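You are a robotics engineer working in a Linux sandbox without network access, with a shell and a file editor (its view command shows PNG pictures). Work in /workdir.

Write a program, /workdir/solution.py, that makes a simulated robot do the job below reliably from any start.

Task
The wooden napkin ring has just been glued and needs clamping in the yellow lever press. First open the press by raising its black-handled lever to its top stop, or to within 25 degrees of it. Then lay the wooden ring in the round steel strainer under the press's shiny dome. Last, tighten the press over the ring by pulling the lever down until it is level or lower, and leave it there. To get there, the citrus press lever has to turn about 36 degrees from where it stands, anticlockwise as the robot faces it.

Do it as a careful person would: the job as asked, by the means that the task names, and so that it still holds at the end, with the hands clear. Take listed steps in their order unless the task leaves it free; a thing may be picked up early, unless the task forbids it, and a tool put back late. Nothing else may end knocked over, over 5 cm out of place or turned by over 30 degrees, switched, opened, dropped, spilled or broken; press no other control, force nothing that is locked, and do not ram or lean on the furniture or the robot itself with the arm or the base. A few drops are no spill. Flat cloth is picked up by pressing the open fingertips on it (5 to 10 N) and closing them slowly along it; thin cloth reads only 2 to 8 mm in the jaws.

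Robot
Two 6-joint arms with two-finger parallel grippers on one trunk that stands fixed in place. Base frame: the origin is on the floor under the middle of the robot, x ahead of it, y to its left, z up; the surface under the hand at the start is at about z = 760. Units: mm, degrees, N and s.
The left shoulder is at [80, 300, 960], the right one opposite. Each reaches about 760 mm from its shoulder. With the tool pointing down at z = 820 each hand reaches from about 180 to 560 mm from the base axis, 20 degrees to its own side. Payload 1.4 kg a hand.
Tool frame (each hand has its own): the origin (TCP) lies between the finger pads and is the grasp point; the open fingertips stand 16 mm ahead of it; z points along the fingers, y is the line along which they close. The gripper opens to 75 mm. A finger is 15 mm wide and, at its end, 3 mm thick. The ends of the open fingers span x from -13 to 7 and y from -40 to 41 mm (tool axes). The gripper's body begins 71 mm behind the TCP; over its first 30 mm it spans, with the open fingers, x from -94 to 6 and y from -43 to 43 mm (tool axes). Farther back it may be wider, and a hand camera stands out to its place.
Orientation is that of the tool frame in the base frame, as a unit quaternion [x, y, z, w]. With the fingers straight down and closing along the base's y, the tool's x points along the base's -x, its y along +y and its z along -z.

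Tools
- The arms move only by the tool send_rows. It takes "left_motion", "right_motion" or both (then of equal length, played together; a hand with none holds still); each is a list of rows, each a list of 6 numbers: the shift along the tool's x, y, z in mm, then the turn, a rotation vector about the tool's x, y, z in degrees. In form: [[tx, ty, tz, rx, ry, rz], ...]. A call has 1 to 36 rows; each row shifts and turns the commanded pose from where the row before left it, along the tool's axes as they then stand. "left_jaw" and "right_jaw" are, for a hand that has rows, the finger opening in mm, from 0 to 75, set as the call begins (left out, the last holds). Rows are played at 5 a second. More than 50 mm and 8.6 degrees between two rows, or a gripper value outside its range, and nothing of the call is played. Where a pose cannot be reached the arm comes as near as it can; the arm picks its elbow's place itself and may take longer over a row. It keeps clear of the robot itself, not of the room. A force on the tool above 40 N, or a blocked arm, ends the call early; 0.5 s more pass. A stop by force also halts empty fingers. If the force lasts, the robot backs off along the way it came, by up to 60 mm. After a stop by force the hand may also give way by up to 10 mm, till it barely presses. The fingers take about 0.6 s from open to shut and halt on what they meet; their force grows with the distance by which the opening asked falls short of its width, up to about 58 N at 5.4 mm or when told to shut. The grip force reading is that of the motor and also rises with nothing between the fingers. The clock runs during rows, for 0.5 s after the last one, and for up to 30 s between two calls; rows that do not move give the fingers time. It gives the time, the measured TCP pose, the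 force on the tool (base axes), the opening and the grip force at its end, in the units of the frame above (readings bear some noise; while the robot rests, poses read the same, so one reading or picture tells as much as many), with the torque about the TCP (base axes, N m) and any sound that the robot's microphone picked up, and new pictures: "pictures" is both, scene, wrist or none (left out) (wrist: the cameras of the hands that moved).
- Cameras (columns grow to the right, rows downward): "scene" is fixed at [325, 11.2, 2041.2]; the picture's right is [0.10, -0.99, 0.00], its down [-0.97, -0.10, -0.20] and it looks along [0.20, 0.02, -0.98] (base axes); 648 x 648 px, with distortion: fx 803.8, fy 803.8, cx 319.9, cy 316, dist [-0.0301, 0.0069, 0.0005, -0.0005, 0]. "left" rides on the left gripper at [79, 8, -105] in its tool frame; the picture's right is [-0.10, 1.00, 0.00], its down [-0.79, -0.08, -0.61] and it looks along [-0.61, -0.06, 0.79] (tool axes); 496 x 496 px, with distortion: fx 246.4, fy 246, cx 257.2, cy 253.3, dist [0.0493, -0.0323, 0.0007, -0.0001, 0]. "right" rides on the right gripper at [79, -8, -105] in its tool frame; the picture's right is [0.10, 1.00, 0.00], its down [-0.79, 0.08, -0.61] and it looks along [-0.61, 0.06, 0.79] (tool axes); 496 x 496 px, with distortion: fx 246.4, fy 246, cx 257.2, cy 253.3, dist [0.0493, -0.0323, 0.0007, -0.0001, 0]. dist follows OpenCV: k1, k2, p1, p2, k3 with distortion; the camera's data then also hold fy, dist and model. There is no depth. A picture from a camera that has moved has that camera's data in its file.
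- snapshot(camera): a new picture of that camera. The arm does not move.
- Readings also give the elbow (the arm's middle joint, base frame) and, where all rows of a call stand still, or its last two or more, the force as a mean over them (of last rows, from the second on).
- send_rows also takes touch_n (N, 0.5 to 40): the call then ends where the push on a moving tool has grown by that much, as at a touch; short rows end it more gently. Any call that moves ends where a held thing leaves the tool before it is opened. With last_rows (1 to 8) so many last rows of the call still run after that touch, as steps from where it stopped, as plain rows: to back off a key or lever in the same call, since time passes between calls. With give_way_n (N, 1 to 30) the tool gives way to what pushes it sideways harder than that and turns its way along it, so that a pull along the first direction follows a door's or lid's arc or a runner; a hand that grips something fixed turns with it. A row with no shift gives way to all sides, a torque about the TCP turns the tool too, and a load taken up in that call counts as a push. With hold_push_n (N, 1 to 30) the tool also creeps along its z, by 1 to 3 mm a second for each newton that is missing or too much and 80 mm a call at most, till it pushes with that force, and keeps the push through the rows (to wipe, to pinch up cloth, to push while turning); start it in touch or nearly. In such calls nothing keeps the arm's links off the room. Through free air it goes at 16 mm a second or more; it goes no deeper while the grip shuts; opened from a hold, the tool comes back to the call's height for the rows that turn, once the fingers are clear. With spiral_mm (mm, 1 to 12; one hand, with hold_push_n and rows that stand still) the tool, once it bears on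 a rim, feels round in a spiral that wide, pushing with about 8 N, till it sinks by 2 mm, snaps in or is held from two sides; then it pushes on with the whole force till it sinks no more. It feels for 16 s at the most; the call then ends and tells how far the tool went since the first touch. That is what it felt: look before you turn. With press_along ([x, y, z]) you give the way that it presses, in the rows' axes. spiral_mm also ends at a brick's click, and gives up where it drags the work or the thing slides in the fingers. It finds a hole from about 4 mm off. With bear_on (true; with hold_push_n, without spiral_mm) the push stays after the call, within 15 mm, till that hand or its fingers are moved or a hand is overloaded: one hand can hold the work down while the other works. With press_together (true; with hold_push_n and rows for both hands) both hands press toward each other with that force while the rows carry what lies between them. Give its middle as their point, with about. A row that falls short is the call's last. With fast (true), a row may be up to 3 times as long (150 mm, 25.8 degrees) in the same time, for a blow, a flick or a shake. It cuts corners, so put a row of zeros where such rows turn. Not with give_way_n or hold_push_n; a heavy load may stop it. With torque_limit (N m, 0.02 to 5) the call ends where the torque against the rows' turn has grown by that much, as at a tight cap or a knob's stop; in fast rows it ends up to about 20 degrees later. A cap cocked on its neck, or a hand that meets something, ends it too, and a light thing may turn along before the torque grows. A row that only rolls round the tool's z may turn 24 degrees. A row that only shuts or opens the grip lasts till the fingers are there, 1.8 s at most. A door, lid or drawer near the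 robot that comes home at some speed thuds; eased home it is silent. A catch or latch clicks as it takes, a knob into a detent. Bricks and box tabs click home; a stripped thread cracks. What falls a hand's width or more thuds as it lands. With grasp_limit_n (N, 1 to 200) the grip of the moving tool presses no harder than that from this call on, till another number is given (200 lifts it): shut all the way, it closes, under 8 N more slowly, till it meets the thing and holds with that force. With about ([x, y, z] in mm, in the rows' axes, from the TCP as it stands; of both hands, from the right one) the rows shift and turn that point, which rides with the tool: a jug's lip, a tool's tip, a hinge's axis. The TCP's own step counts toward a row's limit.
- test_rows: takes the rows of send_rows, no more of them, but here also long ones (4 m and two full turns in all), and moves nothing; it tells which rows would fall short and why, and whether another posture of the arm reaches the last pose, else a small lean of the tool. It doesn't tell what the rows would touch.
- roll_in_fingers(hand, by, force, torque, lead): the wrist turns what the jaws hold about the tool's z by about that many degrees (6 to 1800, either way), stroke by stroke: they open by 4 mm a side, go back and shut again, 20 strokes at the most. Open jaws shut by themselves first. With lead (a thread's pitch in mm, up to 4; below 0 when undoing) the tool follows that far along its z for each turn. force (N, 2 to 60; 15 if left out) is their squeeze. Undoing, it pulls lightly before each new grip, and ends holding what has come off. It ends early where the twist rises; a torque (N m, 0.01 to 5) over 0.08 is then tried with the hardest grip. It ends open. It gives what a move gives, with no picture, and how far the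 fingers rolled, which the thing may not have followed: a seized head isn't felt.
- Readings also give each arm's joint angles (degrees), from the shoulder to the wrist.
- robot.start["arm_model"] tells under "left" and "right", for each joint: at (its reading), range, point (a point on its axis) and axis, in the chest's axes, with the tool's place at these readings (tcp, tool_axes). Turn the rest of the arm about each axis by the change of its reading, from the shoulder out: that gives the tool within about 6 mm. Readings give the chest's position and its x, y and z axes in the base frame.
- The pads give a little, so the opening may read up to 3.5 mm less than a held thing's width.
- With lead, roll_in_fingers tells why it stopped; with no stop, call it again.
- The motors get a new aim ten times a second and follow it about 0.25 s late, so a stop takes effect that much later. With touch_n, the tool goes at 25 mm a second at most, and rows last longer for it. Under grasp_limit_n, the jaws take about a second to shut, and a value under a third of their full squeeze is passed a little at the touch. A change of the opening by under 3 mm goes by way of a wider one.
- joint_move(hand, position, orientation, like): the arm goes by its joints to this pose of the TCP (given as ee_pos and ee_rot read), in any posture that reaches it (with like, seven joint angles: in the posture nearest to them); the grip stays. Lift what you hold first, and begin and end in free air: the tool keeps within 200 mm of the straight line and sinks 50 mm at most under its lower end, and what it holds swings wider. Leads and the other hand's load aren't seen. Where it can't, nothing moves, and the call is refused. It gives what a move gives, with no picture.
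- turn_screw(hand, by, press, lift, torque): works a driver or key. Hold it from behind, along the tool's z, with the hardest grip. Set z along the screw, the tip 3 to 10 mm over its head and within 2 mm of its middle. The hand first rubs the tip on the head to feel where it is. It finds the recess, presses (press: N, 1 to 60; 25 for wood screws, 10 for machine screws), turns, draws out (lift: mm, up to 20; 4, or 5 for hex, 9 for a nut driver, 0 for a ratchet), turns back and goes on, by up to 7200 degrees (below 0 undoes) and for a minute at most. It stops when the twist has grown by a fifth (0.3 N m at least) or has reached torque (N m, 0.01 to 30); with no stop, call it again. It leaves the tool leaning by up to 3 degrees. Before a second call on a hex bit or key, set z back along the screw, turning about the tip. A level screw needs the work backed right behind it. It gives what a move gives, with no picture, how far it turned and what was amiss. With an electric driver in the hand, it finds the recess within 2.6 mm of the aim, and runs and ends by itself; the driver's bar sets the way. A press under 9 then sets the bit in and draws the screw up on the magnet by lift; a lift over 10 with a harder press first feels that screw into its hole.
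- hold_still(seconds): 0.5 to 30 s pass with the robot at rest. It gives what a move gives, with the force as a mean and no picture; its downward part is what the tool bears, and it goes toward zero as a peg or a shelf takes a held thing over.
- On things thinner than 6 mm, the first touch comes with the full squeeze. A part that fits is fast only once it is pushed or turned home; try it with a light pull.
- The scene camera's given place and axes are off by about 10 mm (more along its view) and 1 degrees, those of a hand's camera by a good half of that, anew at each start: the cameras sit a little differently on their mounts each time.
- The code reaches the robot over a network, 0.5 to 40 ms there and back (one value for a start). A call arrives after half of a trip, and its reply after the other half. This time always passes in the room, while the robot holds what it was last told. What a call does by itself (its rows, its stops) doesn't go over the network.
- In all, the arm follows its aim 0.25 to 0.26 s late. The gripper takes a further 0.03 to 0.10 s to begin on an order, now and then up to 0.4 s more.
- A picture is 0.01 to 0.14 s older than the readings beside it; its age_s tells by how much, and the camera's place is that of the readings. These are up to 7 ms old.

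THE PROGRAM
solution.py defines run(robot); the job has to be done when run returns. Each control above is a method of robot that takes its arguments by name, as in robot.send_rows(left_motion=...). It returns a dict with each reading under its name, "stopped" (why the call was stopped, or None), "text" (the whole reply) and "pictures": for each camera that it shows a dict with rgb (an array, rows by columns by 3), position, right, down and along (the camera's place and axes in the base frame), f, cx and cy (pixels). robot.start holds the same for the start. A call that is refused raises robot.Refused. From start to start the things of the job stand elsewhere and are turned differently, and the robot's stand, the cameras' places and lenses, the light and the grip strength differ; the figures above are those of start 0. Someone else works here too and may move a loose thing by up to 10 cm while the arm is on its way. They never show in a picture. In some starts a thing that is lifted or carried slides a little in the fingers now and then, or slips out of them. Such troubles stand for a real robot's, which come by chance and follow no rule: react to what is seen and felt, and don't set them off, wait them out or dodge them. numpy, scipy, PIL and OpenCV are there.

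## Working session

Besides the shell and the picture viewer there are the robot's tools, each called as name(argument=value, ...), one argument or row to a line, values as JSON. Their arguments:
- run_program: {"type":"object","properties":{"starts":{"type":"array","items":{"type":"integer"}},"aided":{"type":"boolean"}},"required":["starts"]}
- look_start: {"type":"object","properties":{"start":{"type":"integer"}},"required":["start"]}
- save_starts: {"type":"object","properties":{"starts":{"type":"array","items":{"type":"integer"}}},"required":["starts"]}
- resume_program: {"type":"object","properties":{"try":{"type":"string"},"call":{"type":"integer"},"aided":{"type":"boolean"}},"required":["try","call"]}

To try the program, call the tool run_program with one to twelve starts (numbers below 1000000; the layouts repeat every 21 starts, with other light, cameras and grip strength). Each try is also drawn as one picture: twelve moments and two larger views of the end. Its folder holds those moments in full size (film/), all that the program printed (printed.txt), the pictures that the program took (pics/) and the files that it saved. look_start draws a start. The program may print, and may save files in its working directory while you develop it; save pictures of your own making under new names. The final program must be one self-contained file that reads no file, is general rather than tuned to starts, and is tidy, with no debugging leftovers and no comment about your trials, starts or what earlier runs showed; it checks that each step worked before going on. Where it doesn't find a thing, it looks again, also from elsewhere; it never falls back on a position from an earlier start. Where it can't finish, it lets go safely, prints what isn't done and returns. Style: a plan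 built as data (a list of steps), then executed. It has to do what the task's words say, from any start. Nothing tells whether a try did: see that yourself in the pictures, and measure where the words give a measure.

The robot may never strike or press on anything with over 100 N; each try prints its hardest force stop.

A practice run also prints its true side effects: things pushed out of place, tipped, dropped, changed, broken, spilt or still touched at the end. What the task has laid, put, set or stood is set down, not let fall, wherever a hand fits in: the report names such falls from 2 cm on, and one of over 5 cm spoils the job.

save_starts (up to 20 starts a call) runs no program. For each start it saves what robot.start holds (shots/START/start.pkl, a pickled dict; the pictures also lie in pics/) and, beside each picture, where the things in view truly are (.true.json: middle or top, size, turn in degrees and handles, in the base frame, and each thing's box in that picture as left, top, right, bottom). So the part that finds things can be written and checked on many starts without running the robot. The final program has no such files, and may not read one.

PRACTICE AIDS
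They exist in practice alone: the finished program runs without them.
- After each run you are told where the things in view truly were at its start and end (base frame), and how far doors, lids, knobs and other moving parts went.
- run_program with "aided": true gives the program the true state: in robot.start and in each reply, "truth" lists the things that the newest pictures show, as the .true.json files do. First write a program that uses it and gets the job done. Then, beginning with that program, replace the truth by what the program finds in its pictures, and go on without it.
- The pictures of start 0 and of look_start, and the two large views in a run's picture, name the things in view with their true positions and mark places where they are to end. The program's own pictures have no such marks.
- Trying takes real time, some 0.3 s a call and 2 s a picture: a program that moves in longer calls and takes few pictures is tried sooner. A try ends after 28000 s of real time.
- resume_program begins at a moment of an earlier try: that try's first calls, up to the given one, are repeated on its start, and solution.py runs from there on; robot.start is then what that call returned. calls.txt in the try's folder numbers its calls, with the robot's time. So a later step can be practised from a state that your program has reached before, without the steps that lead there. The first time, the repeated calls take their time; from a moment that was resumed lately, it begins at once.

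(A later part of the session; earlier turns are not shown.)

View /workdir/m0.png

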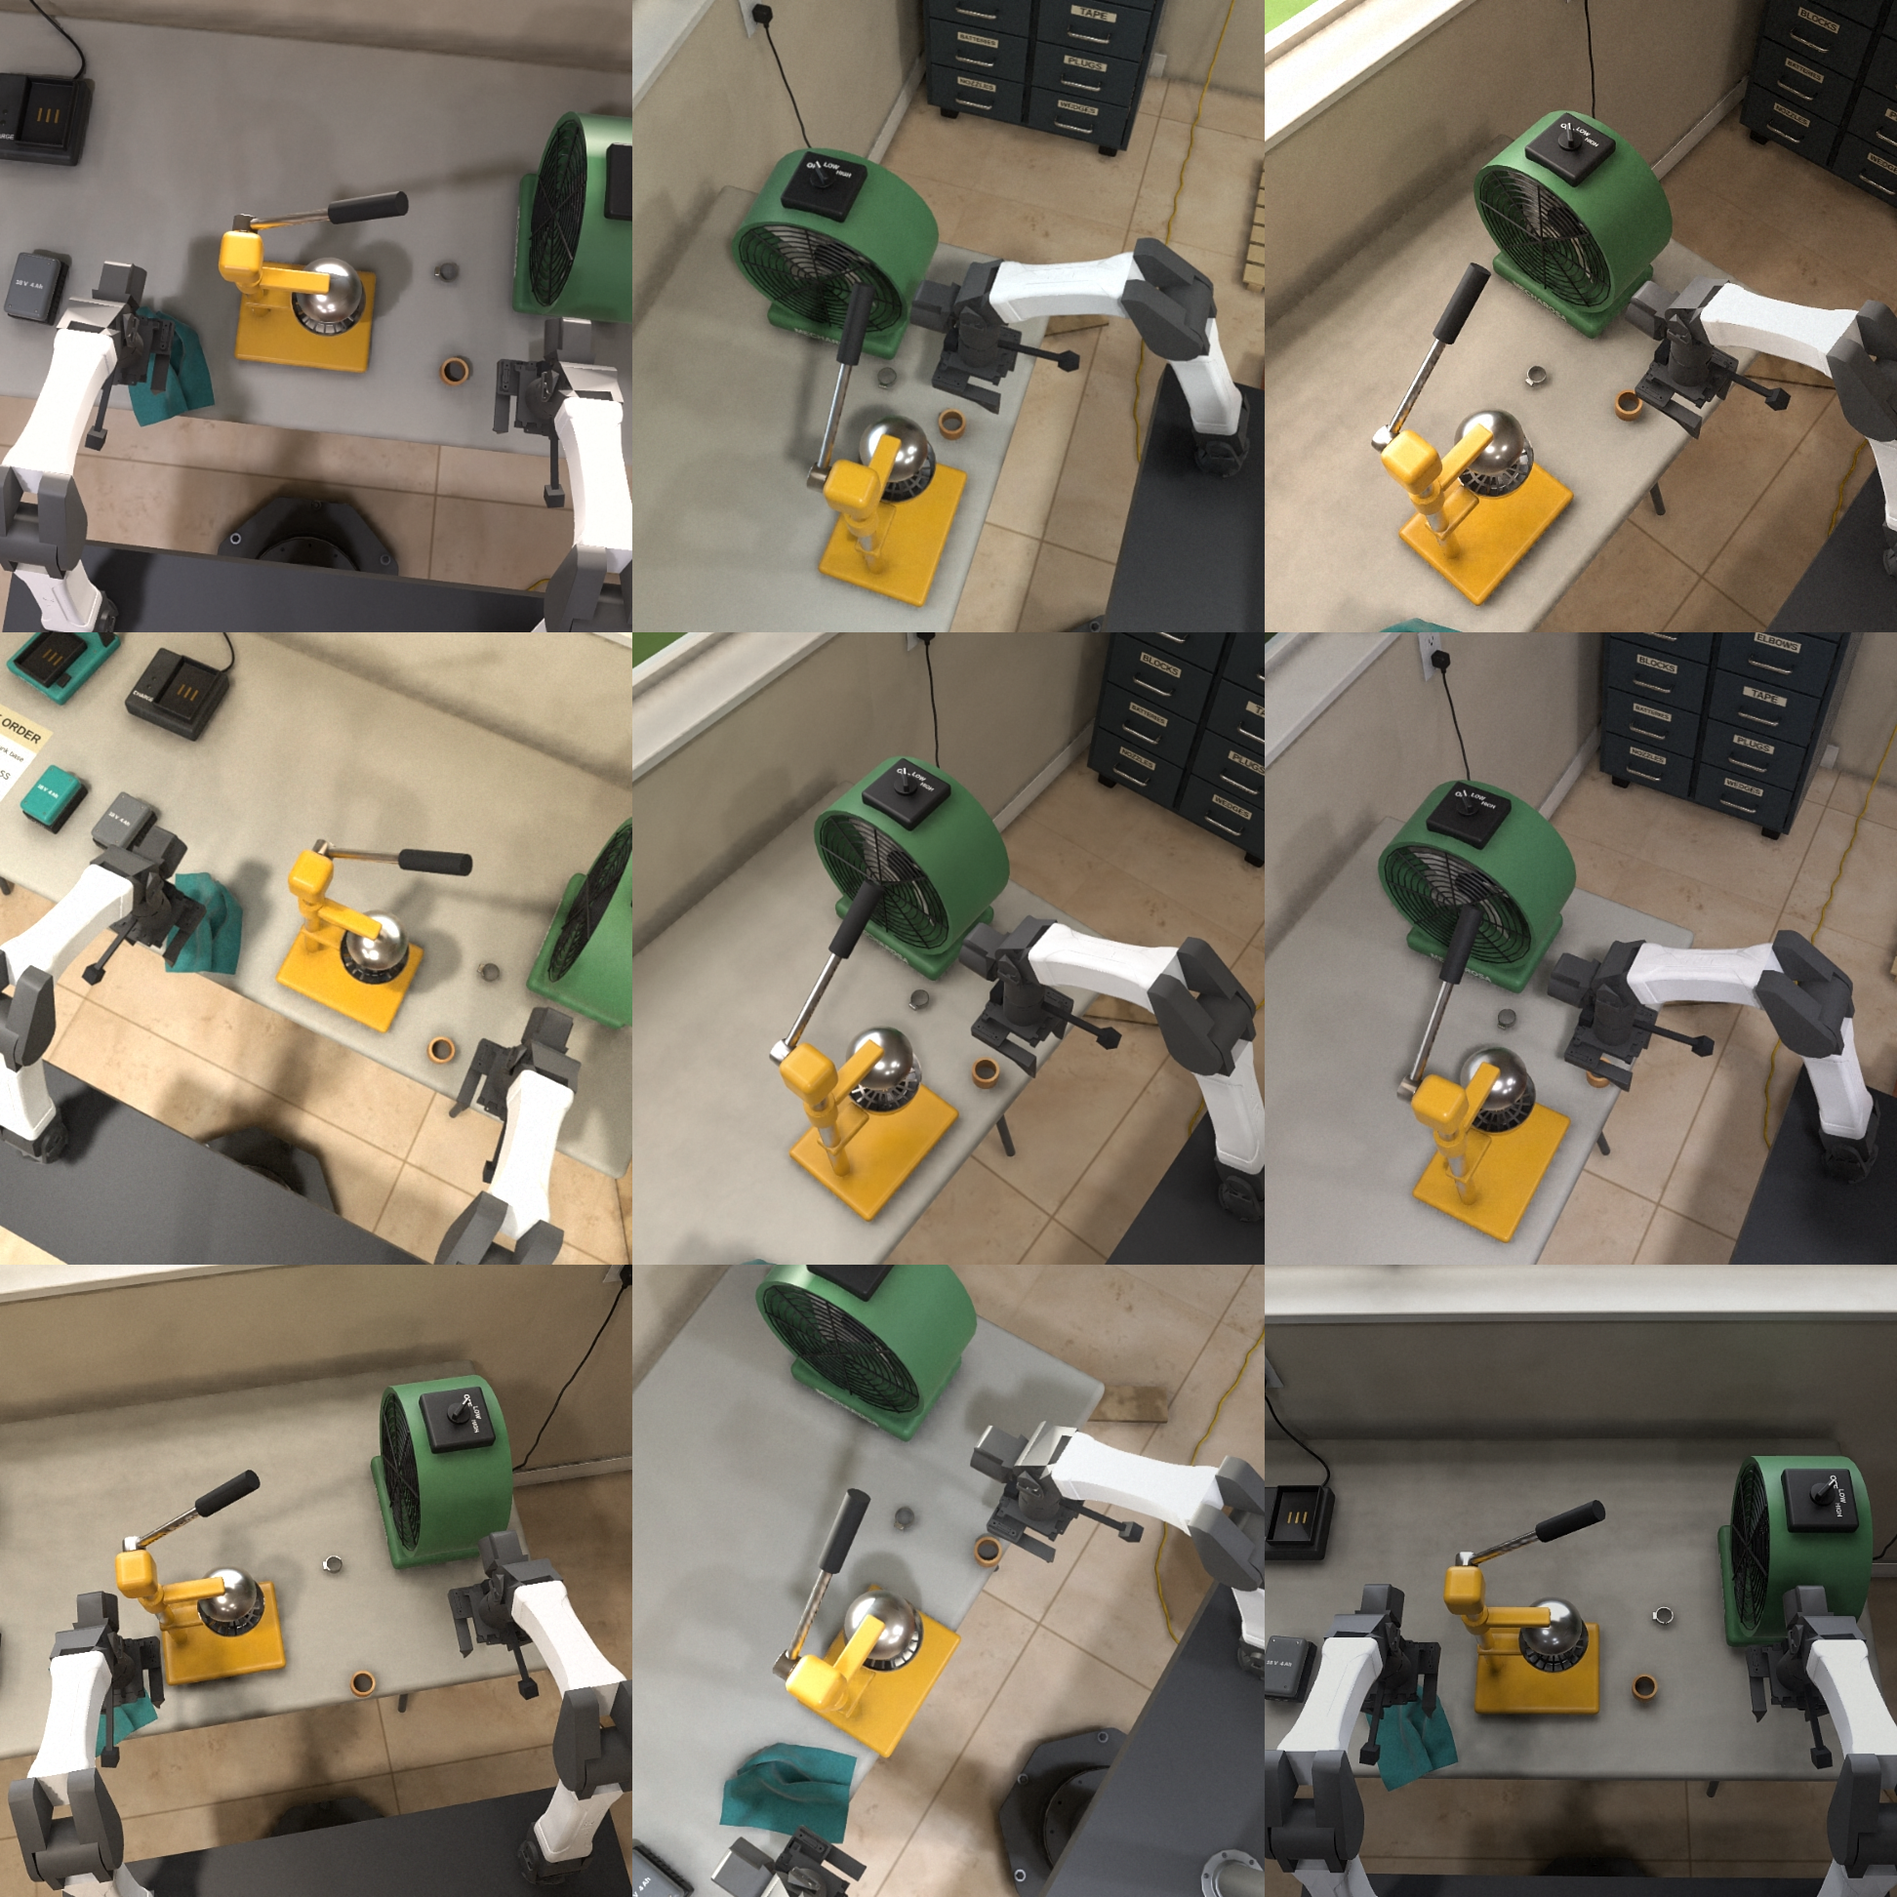

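View /workdir/m1.png

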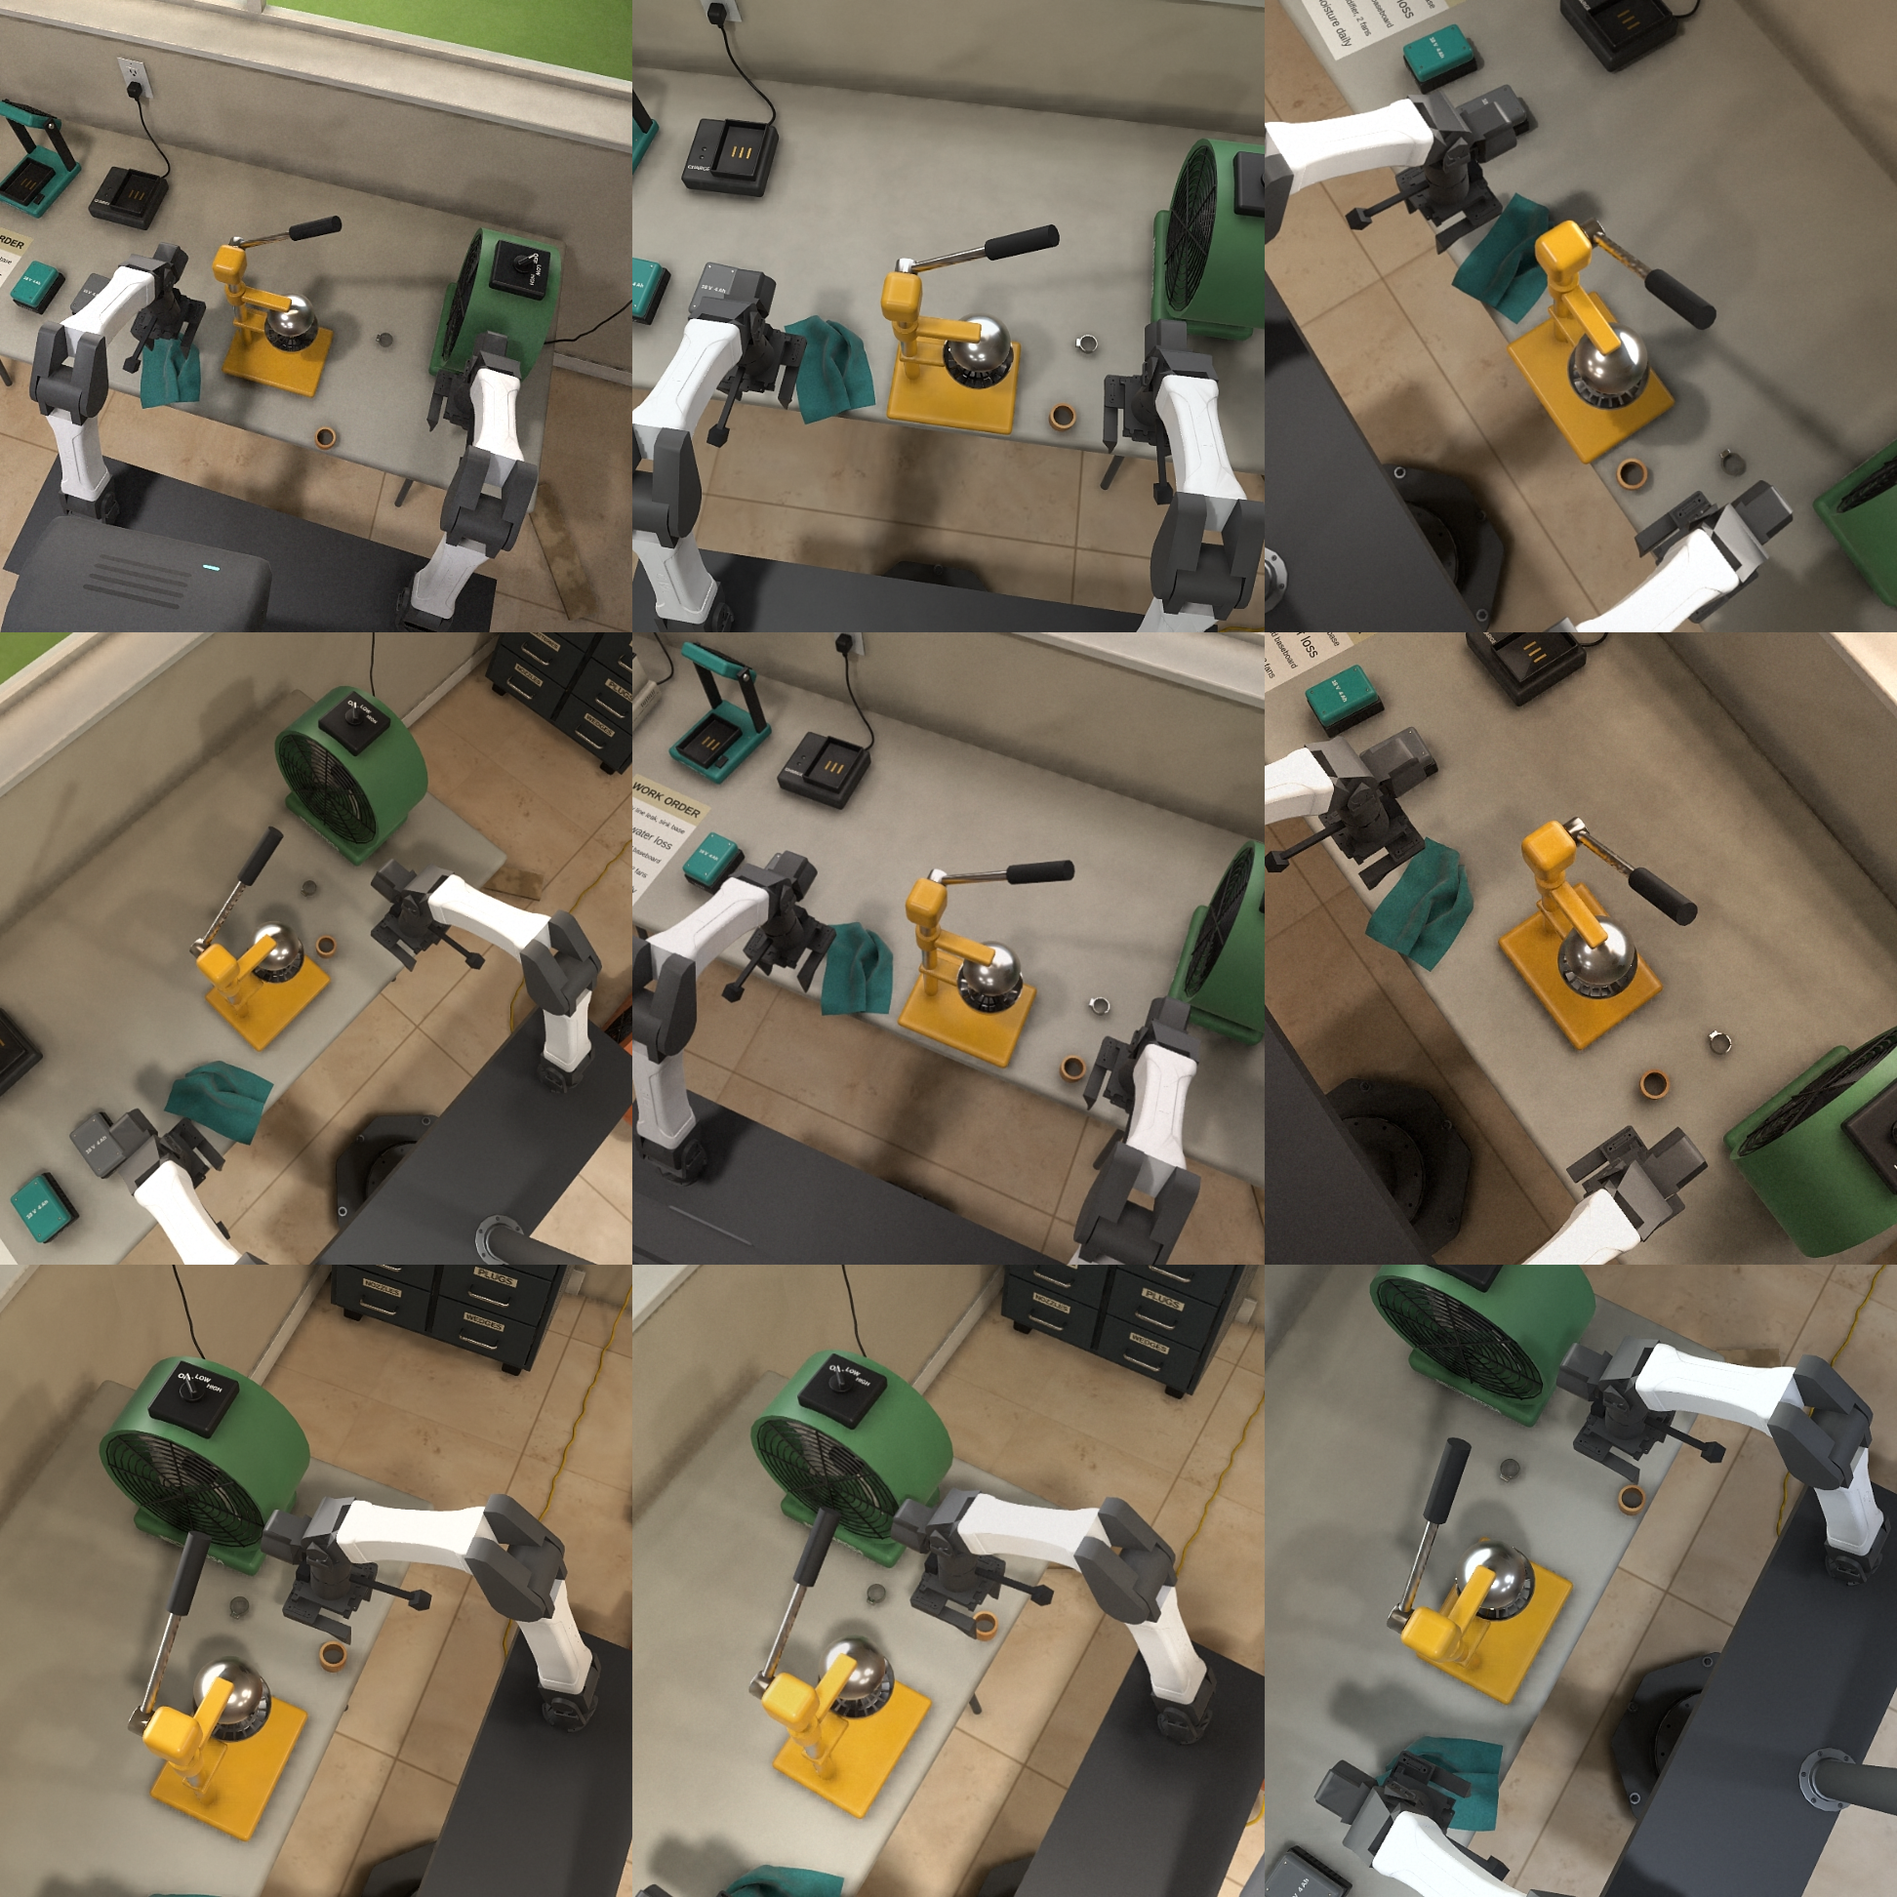

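```bash
mkdir -p /workdir/dev; cd /workdir/dev; cat > kin.py <<'E'
import numpy as np, cv2, pickle, time
from scipy.spatial.transform import Rotation as Rot
from scipy.optimize import least_squares

def unit(v):
    v=np.asarray(v,float); return v/np.linalg.norm(v)
def rotv(axis,deg):
    return Rot.from_rotvec(unit(axis)*np.radians(deg)).as_matrix()
def frame(z,y):
    z=unit(z); y=np.asarray(y,float); y=unit(y-z*(y@z)); return np.column_stack([np.cross(y,z),y,z])
def aim(yaw,pitch,roll=0):
    """pitch: degrees below level"""
    R=np.array([[0,0,1.],[0,1,0],[-1,0,0]])
    return rotv([0,0,1],yaw)@rotv([0,1,0],pitch)@R@rotv([0,0,1],roll)
class Arm:
    def __init__(s,start,hand):
        m=start['arm_model'][hand]; c=np.array(start['chest position'])
        idx=[0,1,3,4,5,6]
        s.at=np.array(m['at'])[idx]; s.rng=np.array(m['range'])[idx]
        s.pt=np.array(m['point'])[idx]+c; s.ax=np.array([unit(a) for a in np.array(m['axis'])[idx]])
        s.tcp=np.array(m['tcp'])+c; s.R=Rot.from_matrix(np.array(m['tool_axes']).T).as_matrix()
    def fk(s,q,full=False):
        R=np.eye(3); t=np.zeros(3); P=[];A=[]
        for i in range(6):
            P.append(R@s.pt[i]+t); A.append(R@s.ax[i])
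            r=cv2.Rodrigues(s.ax[i]*np.radians(q[i]-s.at[i]))[0]
            t=t+R@(s.pt[i]-r@s.pt[i]); R=R@r
        if full: return R@s.tcp+t,R@s.R,np.array(P),np.array(A)
        return R@s.tcp+t,R@s.R
    def ik(s,p,R,q0=None):
        q=(s.at if q0 is None else q0).copy()
        for it in range(60):
            pp,RR,P,A=s.fk(q,True)
            e=np.r_[p-pp,200*cv2.Rodrigues(R@RR.T)[0].ravel()]
            if np.linalg.norm(e)<0.1: break
            J=np.vstack([np.cross(A,pp-P).T,200*A.T])
            d=np.degrees(np.linalg.solve(J.T@J+100*np.eye(6),J.T@e))
            d*=min(1,20/np.abs(d).max())
            q=np.clip(q+d,s.rng[:,0],s.rng[:,1])
        return q,np.linalg.norm(e)
    def margin(s,q): return min((q-s.rng[:,0]).min(),(s.rng[:,1]-q).min())
E
cat > t1.py <<'E'
from kin import *
st=pickle.load(open('../shots/0/start.pkl','rb'))
np.set_printoptions(precision=1,suppress=True,linewidth=150)
a=Arm(st,'right')
print(aim(0,90))
for p,R in [([400,-100,960],aim(20,0)),([400,-100,1000],aim(20,20)),([557,15,920],aim(35,30)),([557,15,920],aim(35,45)),([557,15,920],aim(35,0)),([597,-23,1240],aim(20,-10,50)),([597,105,1310],aim(35,-25,0)),([489,-201,774],aim(20,45)),([489,-201,774],aim(20,30)),([342,-59,774],aim(40,45)),([393,-287,774],aim(0,45))]:
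    q,e=a.ik(np.array(p,float),R); print(p,q,e)
E
python3 t1.py
```

```text
[[-1.  0.  0.]
 [ 0.  1.  0.]
 [-0.  0. -1.]]
[400, -100, 960] [ 37.9   3.2 161.1 -74.3 107.9   0. ] 0.011425123636520904
[400, -100, 1000] [ 36.2 -14.9 139.7 -14.1 105.2   5.7] 0.07191582605113364
[557, 15, 920] [31.7 34.7 92.1 -6.8 87.1 -1.7] 0.018984301554015384
[557, 15, 920] [31.9 42.8 68.3 23.9 87.8 -2.2] 0.05507198627184725
[557, 15, 920] [ 31.3  40.3 114.8 -65.2  86.3   0. ] 0.019162283901366452
[597, -23, 1240] [ 25.7  19.5  80.3 -19.9  95.6  49. ] 0.00498925672239508
[597, 105, 1310] [ 37.7  44.3  36.2 -15.6  92.5  -1.1] 0.04943628744542074
[489, -201, 774] [ 11.3  32.1 127.4 -24.1  83.9  -6.2] 0.0011123480047447632
[489, -201, 774] [ 10.3  36.4 139.1 -55.2  81.6  -4.9] 0.02412306571485012
[342, -59, 774] [ 40.7  23.1 145.2 -33.3  90.5   0.5] 0.028288377811464593
[393, -287, 774] [  3.   18.5 154.2 -37.6  92.1   2.1] 0.06592879836857807
```

```bash
cd /workdir/dev; cat > base.py <<'E'
np.set_printoptions(precision=1,suppress=True,linewidth=170)
class Hand:
    def __init__(s,robot,name):
        s.r=robot; s.n=name; s.arm=Arm(robot.start,name); s.last=robot.start
        s.p,s.R=s.pose()
    def pose(s):
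        return np.array(s.last[s.n+'_ee_pos']),Rot.from_quat(s.last[s.n+'_ee_rot']).as_matrix()
    def rows(s,way,step=40,turn=7):
        p,R=s.p,s.R; rows=[]
        for p1,R1 in way:
            p1=np.array(p1,float); w=Rot.from_matrix(R.T@R1).as_rotvec()
            n=max(1,int(np.ceil(max(np.linalg.norm(p1-p)/step,np.degrees(np.linalg.norm(w))/turn))))
            d=(p1-p)/n; r=Rot.from_rotvec(w/n).as_matrix()
            for i in range(n):
                rows.append([*map(float,R.T@d),*map(float,np.degrees(w/n))]); R=R@r
            p=p1
        return rows,p,R
    def go(s,way,step=40,turn=7,jaw=None,pictures=None,rest=0,**kw):
        rows,p,R=s.rows(way,step,turn); rows+=[[0.]*6]*rest
        while rows:
            a={s.n+'_motion':rows[:36],**kw}; rows=rows[36:]
            if jaw is not None: a[s.n+'_jaw']=jaw
            if pictures and not rows: a['pictures']=pictures
            s.last=s.r.send_rows(**a)
            if s.last['stopped']: break
        s.p,s.R=p,R
        mp,mR=s.pose()
        print(s.n,'t',s.last['t'],'cmd',p,'off',mp-p,'rot',np.degrees(Rot.from_matrix(mR@R.T).as_rotvec()),'F',s.last[s.n+'_contact_force'],'gap',s.last[s.n+'_finger_gap'],'q',s.last[s.n+'_joint angles'],s.last['stopped'])
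        return s.last
def keep(name,obj):
    pickle.dump(obj,open(name+'.pkl','wb'))
E
cat > e1.py <<'E'
def run(robot):
    h=Hand(robot,'right'); out=[]
    T={t['name']:t for t in robot.start['truth']}
    c=np.array(T['citrus press']['centre']); c[2]=0
    for i in range(3): h.go([(h.p,h.R)])
    print(h.last['text'])
    h.go([([370,-290,1000],aim(0,70))])
    for p,R in [([-200,-200,1050],aim(40,40)),([-170,-130,1050],aim(35,35)),([-130,-90,1000],aim(30,35)),([-150,-100,1150],aim(30,35)),([-150,-130,1280],aim(25,10)),([-120,-210,1150],aim(50,45)),([-60,-190,1000],aim(60,45))]:
        out.append(h.go([(c+p,R)],pictures='both' if len(out)==0 else 'wrist',rest=1))
    for i in range(3): h.go([(h.p,h.R)])
    print(h.last['text'])
    keep('e1',out)
E
cat kin.py base.py e1.py > ../solution.py
```

```text
(no output)
```

run_program(
  starts=[0],
  aided=true,
)

```text
start 0: the program ran to its end; ended at 17 s after 14 calls; force stops 0; side effects: none; picture: runs/002_start0/film.png
truly, at the start (base frame, mm): citrus press lever middle [597.0, 24.0, 1202.0], turned to 46.3 degrees (shut 0.0, open 100.0); napkin ring middle [489.0, -201.0, 774.0], turned 70.0 degrees; shop towel middle [457.0, 273.0, 769.0], its own corners [[499.0, 294.0, 761.0], [517.0, 375.0, 762.0], [345.0, 301.0, 748.0], [394.0, 182.0, 762.0]], 60% lying open; gray battery pack middle [550.0, 500.0, 789.0], turned -95.0 degrees; citrus press middle [557.0, 50.0, 952.0], turned 0.0 degrees; hose clamp middle [657.0, -177.0, 766.0], turned 90.0 degrees; press cup middle [557.0, 44.0, 1001.0], slid to 51.0 (shut 0.0, open 110.0); fan rotor middle [720.0, -370.0, 935.0], turned to 0.0 degrees (shut 0.0, open 360.0); axial fan middle [720.0, -380.0, 930.0], turned -180.0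 degrees; teal battery pack middle [540.0, 650.0, 789.0], turned -95.0 degrees; axial fan dial middle [720.0, -380.0, 1109.0], turned to 0.0 degrees (shut 0.0, open 90.0)
truly, at the end (base frame, mm): citrus press lever middle [597.0, 24.0, 1202.0], turned to 46.3 degrees (shut 0.0, open 100.0); napkin ring middle [489.0, -201.0, 774.0], turned 70.0 degrees; press strainer top [557.0, 15.0, 906.0], turned 0.0 degrees; shop towel middle [457.0, 273.0, 769.0], its own corners [[499.0, 294.0, 761.0], [517.0, 375.0, 762.0], [345.0, 301.0, 748.0], [394.0, 182.0, 762.0]], 60% lying open; press cup middle [557.0, 44.0, 1001.0], slid to 51.0 (shut 0.0, open 110.0); citrus press middle [557.0, 50.0, 952.0], turned 0.0 degrees; gray battery pack middle [550.0, 500.0, 789.0], turned -95.0 degrees; hose clamp middle [657.0, -177.0, 766.0], turned 90.0 degrees; fan rotor middle [720.0, -370.0, 935.0], turned to 0.0 degrees (shut 0.0, open 360.0); axial fan middle [720.0, -380.0, 930.0], turned -180.0 degrees; axial fan dial middle [720.0, -380.0, 1109.0], turned to 0.0 degrees (shut 0.0, open 90.0); teal battery pack middle [540.0, 650.0, 789.0], turned -95.0 degrees
truly, parts that move: citrus press lever turns from 0 (shut) to 100 (open) degrees: 46.3 at the start, 46.3 to 46.3 on the way, 46.3 at the end; press cup slides from 0 (shut) to 110 (open) mm: 51 at the start, 51 to 51 on the way, 51 at the end; fan rotor turns from 0 (shut) to 360 (open) degrees: 0 at the start, 0 to 0 on the way, 0 at the end; axial fan dial turns from 0 (shut) to 90 (open) degrees: 0 at the start, 0 to 0 on the way, 0 at the end
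  2.4] rot [ 0.2 -0.3  0. ] F [-3.1, 0.4, -1.4] gap 75.0 q [1.1, -0.4, 0.0, 99.8, 60.4, 90.2, 1.0] None
right t 5.8 cmd [ 357. -150. 1050.] off [ 0.4  0.  -0.1] rot [-0.1  0.4 -0.5] F [2.7, 0.5, 2.7] gap 75.0 q [21.4, -19.3, 0.0, 115.9, 35.2, 76.2, -11.8] None
right t 7.0 cmd [ 387.  -80. 1050.] off [-2.5 -3.9  0.3] rot [-0.4  0.6  0.2] F [-2.7, -2.1, -2.0] gap 75.0 q [33.1, -11.3, 0.0, 113.4, 23.7, 88.3, -1.3] None
right t 8.1 cmd [ 427.  -40. 1000.] off [-0.3 -2.4 -1.9] rot [-0.4  0.4  0.2] F [-2.9, -2.6, -1.1] gap 75.0 q [36.8, 2.5, 0.0, 112.7, 10.5, 95.4, 3.6] None
right t 9.7 cmd [ 407.  -50. 1150.] off [2.2 0.3 0.4] rot [ 0.2 -0.5  0.3] F [-2.3, -2.3, -2.4] gap 75.0 q [37.5, 1.0, 0.0, 79.7, 43.9, 96.0, 4.0] None
right t 11.2 cmd [ 407.  -80. 1280.] off [ 0.8  0.7 -6.8] rot [-0.4  1.2  0.7] F [-1.0, 0.2, -1.7] gap 75.0 q [36.4, -9.0, 0.0, 78.2, 32.3, 100.5, 2.3] None
right t 13.4 cmd [ 437. -160. 1150.] off [-2.2  0.   1.1] rot [-0.  -0.3 -0.2] F [-2.4, 0.8, -2.4] gap 75.0 q [13.1, 10.7, 0.0, 60.0, 70.3, 65.1, -27.8] None
right t 15.2 cmd [ 497. -140. 1000.] off [-1.   1.   6.4] rot [-0.1 -0.5 -0.1] F [1.0, 0.5, 1.8] gap 75.0 q [12.5, 19.1, 0.0, 83.3, 43.0, 58.9, -37.6] None
right t 15.9 cmd [ 497. -140. 1000.] off [-1.   0.9  6.3] rot [-0.1 -0.5 -0.3] F [0.7, 0.9, 2.2] gap 75.0 q [12.5, 19.1, 0.0, 83.3, 43.1, 58.9, -37.6] None
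right t 16.7 cmd [ 497. -140. 1000.] off [-1.   0.9  6.3] rot [-0.1 -0.5 -0.3] F [0.1, 0.3, 3.1] gap 75.0 q [12.4, 19.1, 0.0, 83.3, 43.0, 58.9, -37.6] None
right t 17.4 cmd [ 497. -140. 1000.] off [-1.   0.9  6.2] rot [-0.1 -0.5 -0.3] F [0.6, 0.0, 1.6] gap 75.0 q [12.4, 19.1, 0.0, 83.3, 43.0, 58.9, -37.6] None
t: 17.4
left_ee_pos: [398.9, 297.2, 885.0]
left_ee_rot: [0.004, 1.0, -0.004, 0.003]
left_contact_force: [0.2, -0.5, 0.0]
left_mean force: [0.13, -0.16, -0.01]
left_ft_torque: [-0.01, 0.01, 0.0]
left_finger_gap: 75.0
left_grasp_force: 0.0
left_joint angles: [0.3, 26.8, 0.0, 93.1, 59.7, 89.6, -0.2]
left_elbow: [199.0, 299.1, 1195.9]
right_ee_pos: [496.0, -139.1, 1006.2]
right_ee_rot: [-0.461, 0.8, 0.188, 0.335]
right_contact_force: [0.6, 0.0, 1.6]
right_mean force: [0.63, 0.71, 1.58]
right_ft_torque: [-0.05, 0.06, -0.05]
right_finger_gap: 75.0
right_grasp_force: 0.0
right_joint angles: [12.4, 19.1, 0.0, 83.3, 43.0, 58.9, -37.6]
right_elbow: [164.1, -276.9, 1208.9]
right joints allow a turn about the tool's z of: [160.0, -80.0]
chest position: [0.1, 0.0, 959.9]
chest axes: [[1.0, 0.0, 0.0], [0.0, 1.0, 0.0], [0.0, 0.0, 1.0]]
```

```bash
cd /workdir; ls runs/002_start0 runs/002_start0/pics runs/002_start0/film; cat > dev/mont.py <<'E'
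import sys
from PIL import Image
out,cols,size=sys.argv[1],int(sys.argv[2]),int(sys.argv[3]); fs=sys.argv[4:]
W=Image.new('RGB',(size*cols,size*((len(fs)+cols-1)//cols)))
for i,f in enumerate(fs):
    im=Image.open(f).convert('RGB'); k=size/max(im.size); W.paste(im.resize((int(im.width*k),int(im.height*k)),Image.LANCZOS),(size*(i%cols),size*(i//cols)))
W.save(out)
E
python3 dev/mont.py m.png 3 496 $(ls runs/002_start0/pics/*right.png | tail -6)
```

```text
runs/002_start0:
calls.txt
e1.pkl
film
film.png
pics
printed.txt
solution.py

runs/002_start0/film:
00_0s.png
01_0s.png
02_6s.png
03_6s.png
04_6s.png
05_11s.png
06_11s.png
07_17s.png
08_17s.png
09_17s.png
10_17s.png
11_17s.png

runs/002_start0/pics:
000_left.json
000_left.png
000_right.json
000_right.png
000_scene.json
000_scene.png
005_right.json
005_right.png
005_scene.json
005_scene.png
006_right.json
006_right.png
007_right.json
007_right.png
008_right.json
008_right.png
009_right.json
009_right.png
011_right.json
011_right.png
012_right.json
012_right.png
```

View /workdir/m.png

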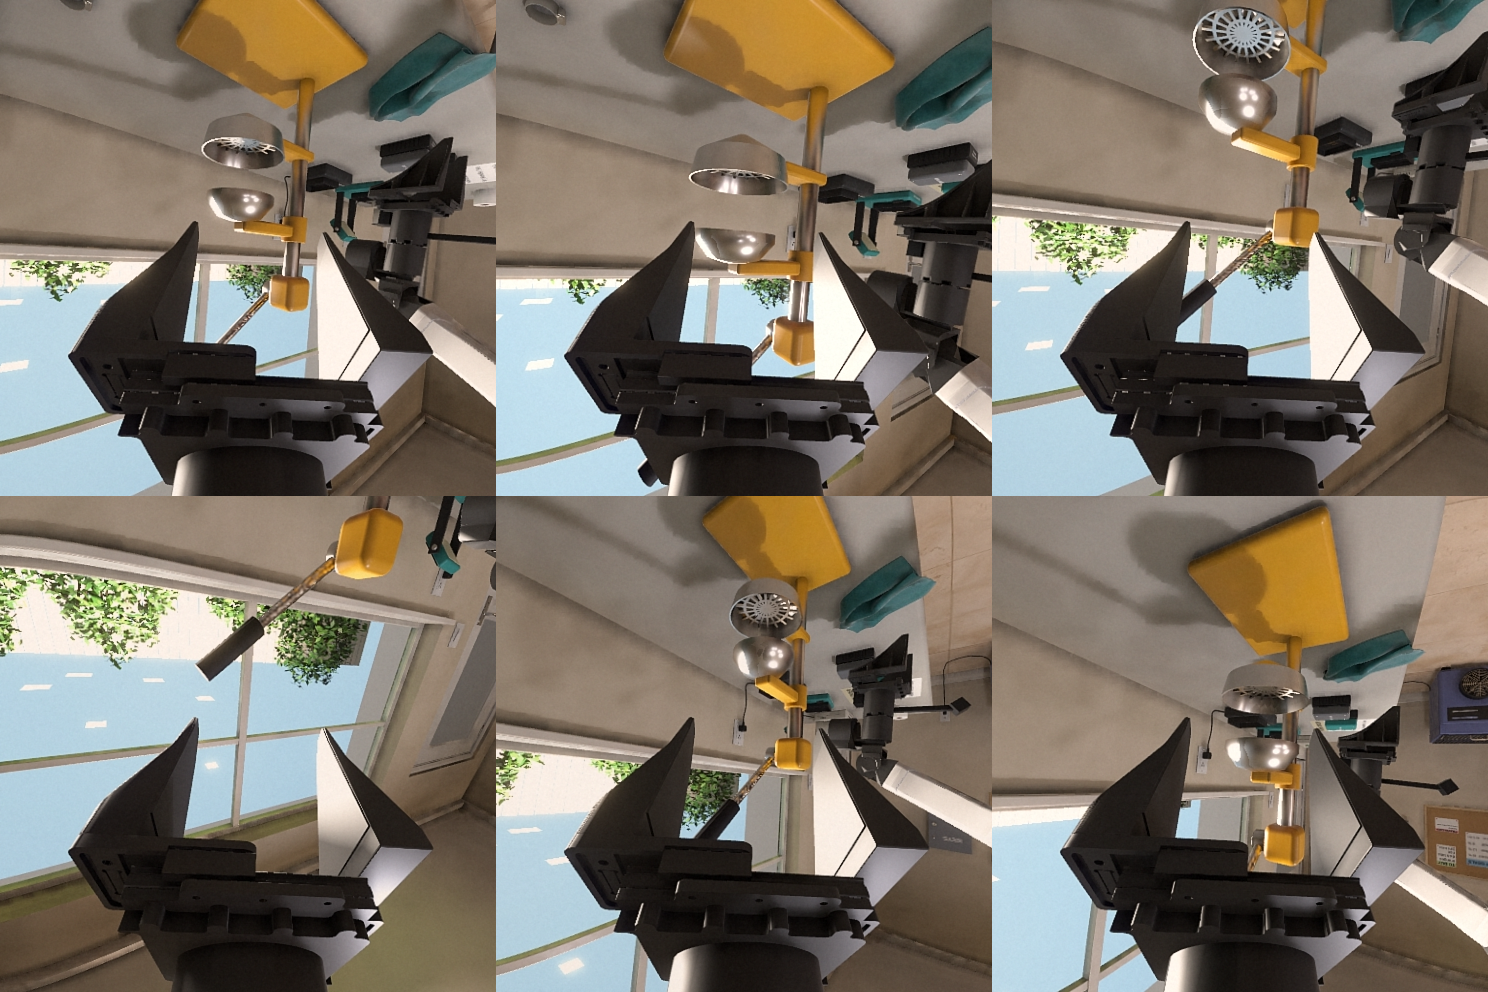

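View /workdir/runs/002_start0/film.png

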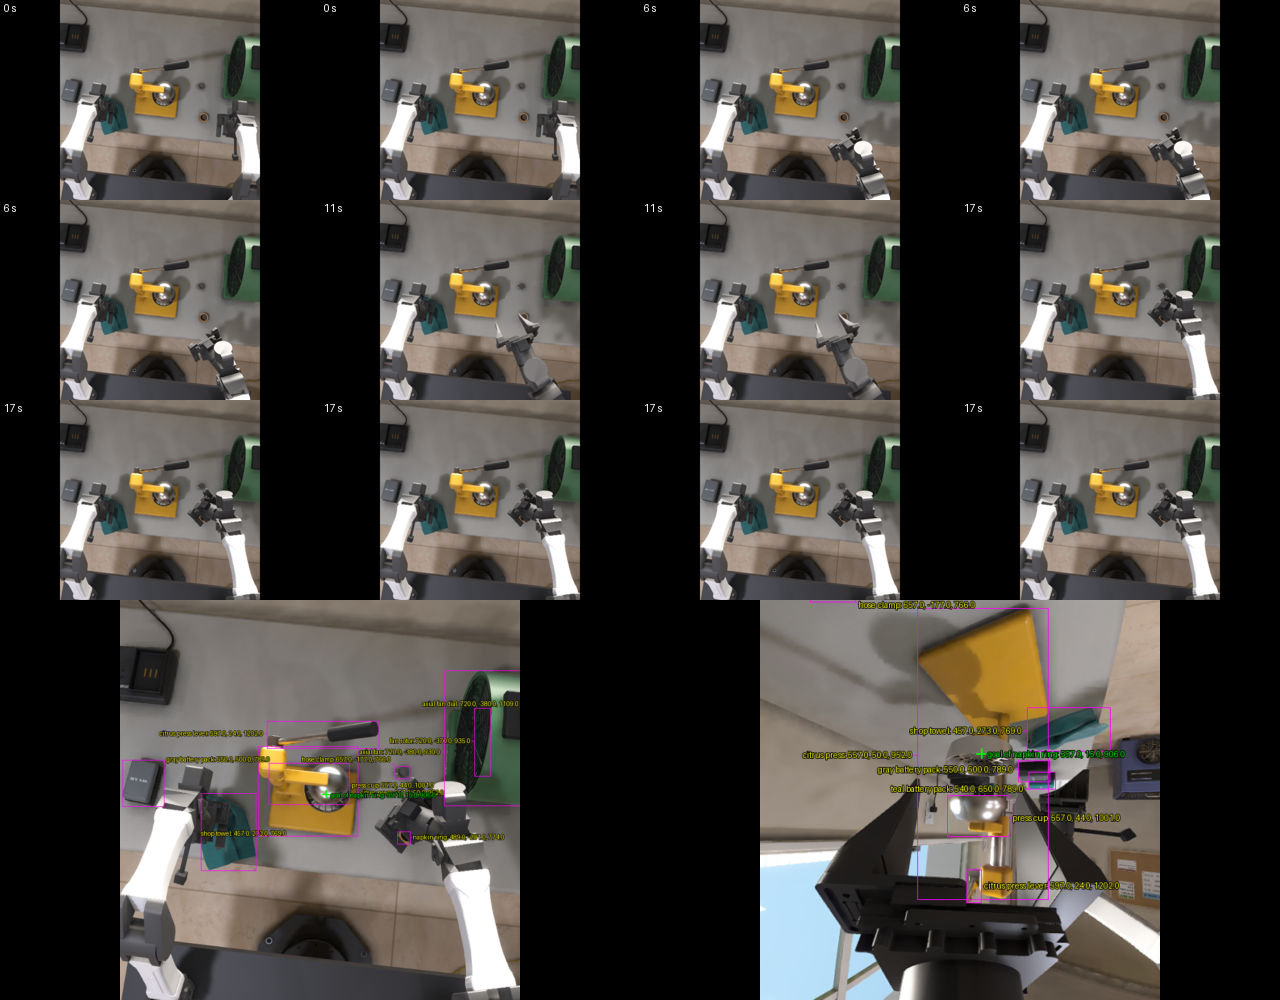

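```bash
cd /workdir; cat > dev/zoom.py <<'E'
import sys,cv2,numpy as np
def zoom(im,x0,y0,x1,y1,k,grid=20):
    z=cv2.resize(im[y0:y1,x0:x1],None,fx=k,fy=k,interpolation=cv2.INTER_CUBIC)
    if grid:
        for x in range(-(-x0//grid)*grid,x1,grid):
            X=int((x-x0+.5)*k); cv2.line(z,(X,0),(X,8),(0,0,255),1); cv2.putText(z,str(x),(X-12,20),0,.4,(0,0,255),1)
            for y in range(-(-y0//grid)*grid,y1,grid): cv2.circle(z,(X,int((y-y0+.5)*k)),1,(0,0,255),-1)
        for y in range(-(-y0//grid)*grid,y1,grid):
            Y=int((y-y0+.5)*k); cv2.putText(z,str(y),(2,Y+4),0,.4,(0,0,255),1)
    return z
if __name__=='__main__':
    f=sys.argv[1]; a=list(map(int,sys.argv[2:7]))
    cv2.imwrite('/workdir/m.png',zoom(cv2.imread(f),*a))
E
python3 - <<'E'
import sys; sys.path.insert(0,'dev')
from zoom import *
a=zoom(cv2.imread('runs/002_start0/pics/007_right.png'),160,0,410,375,3)
b=zoom(cv2.imread('runs/002_start0/pics/008_right.png'),160,0,410,375,3)
cv2.imwrite('m.png',np.hstack([a,b]))
E
```

```text
(no output)
```

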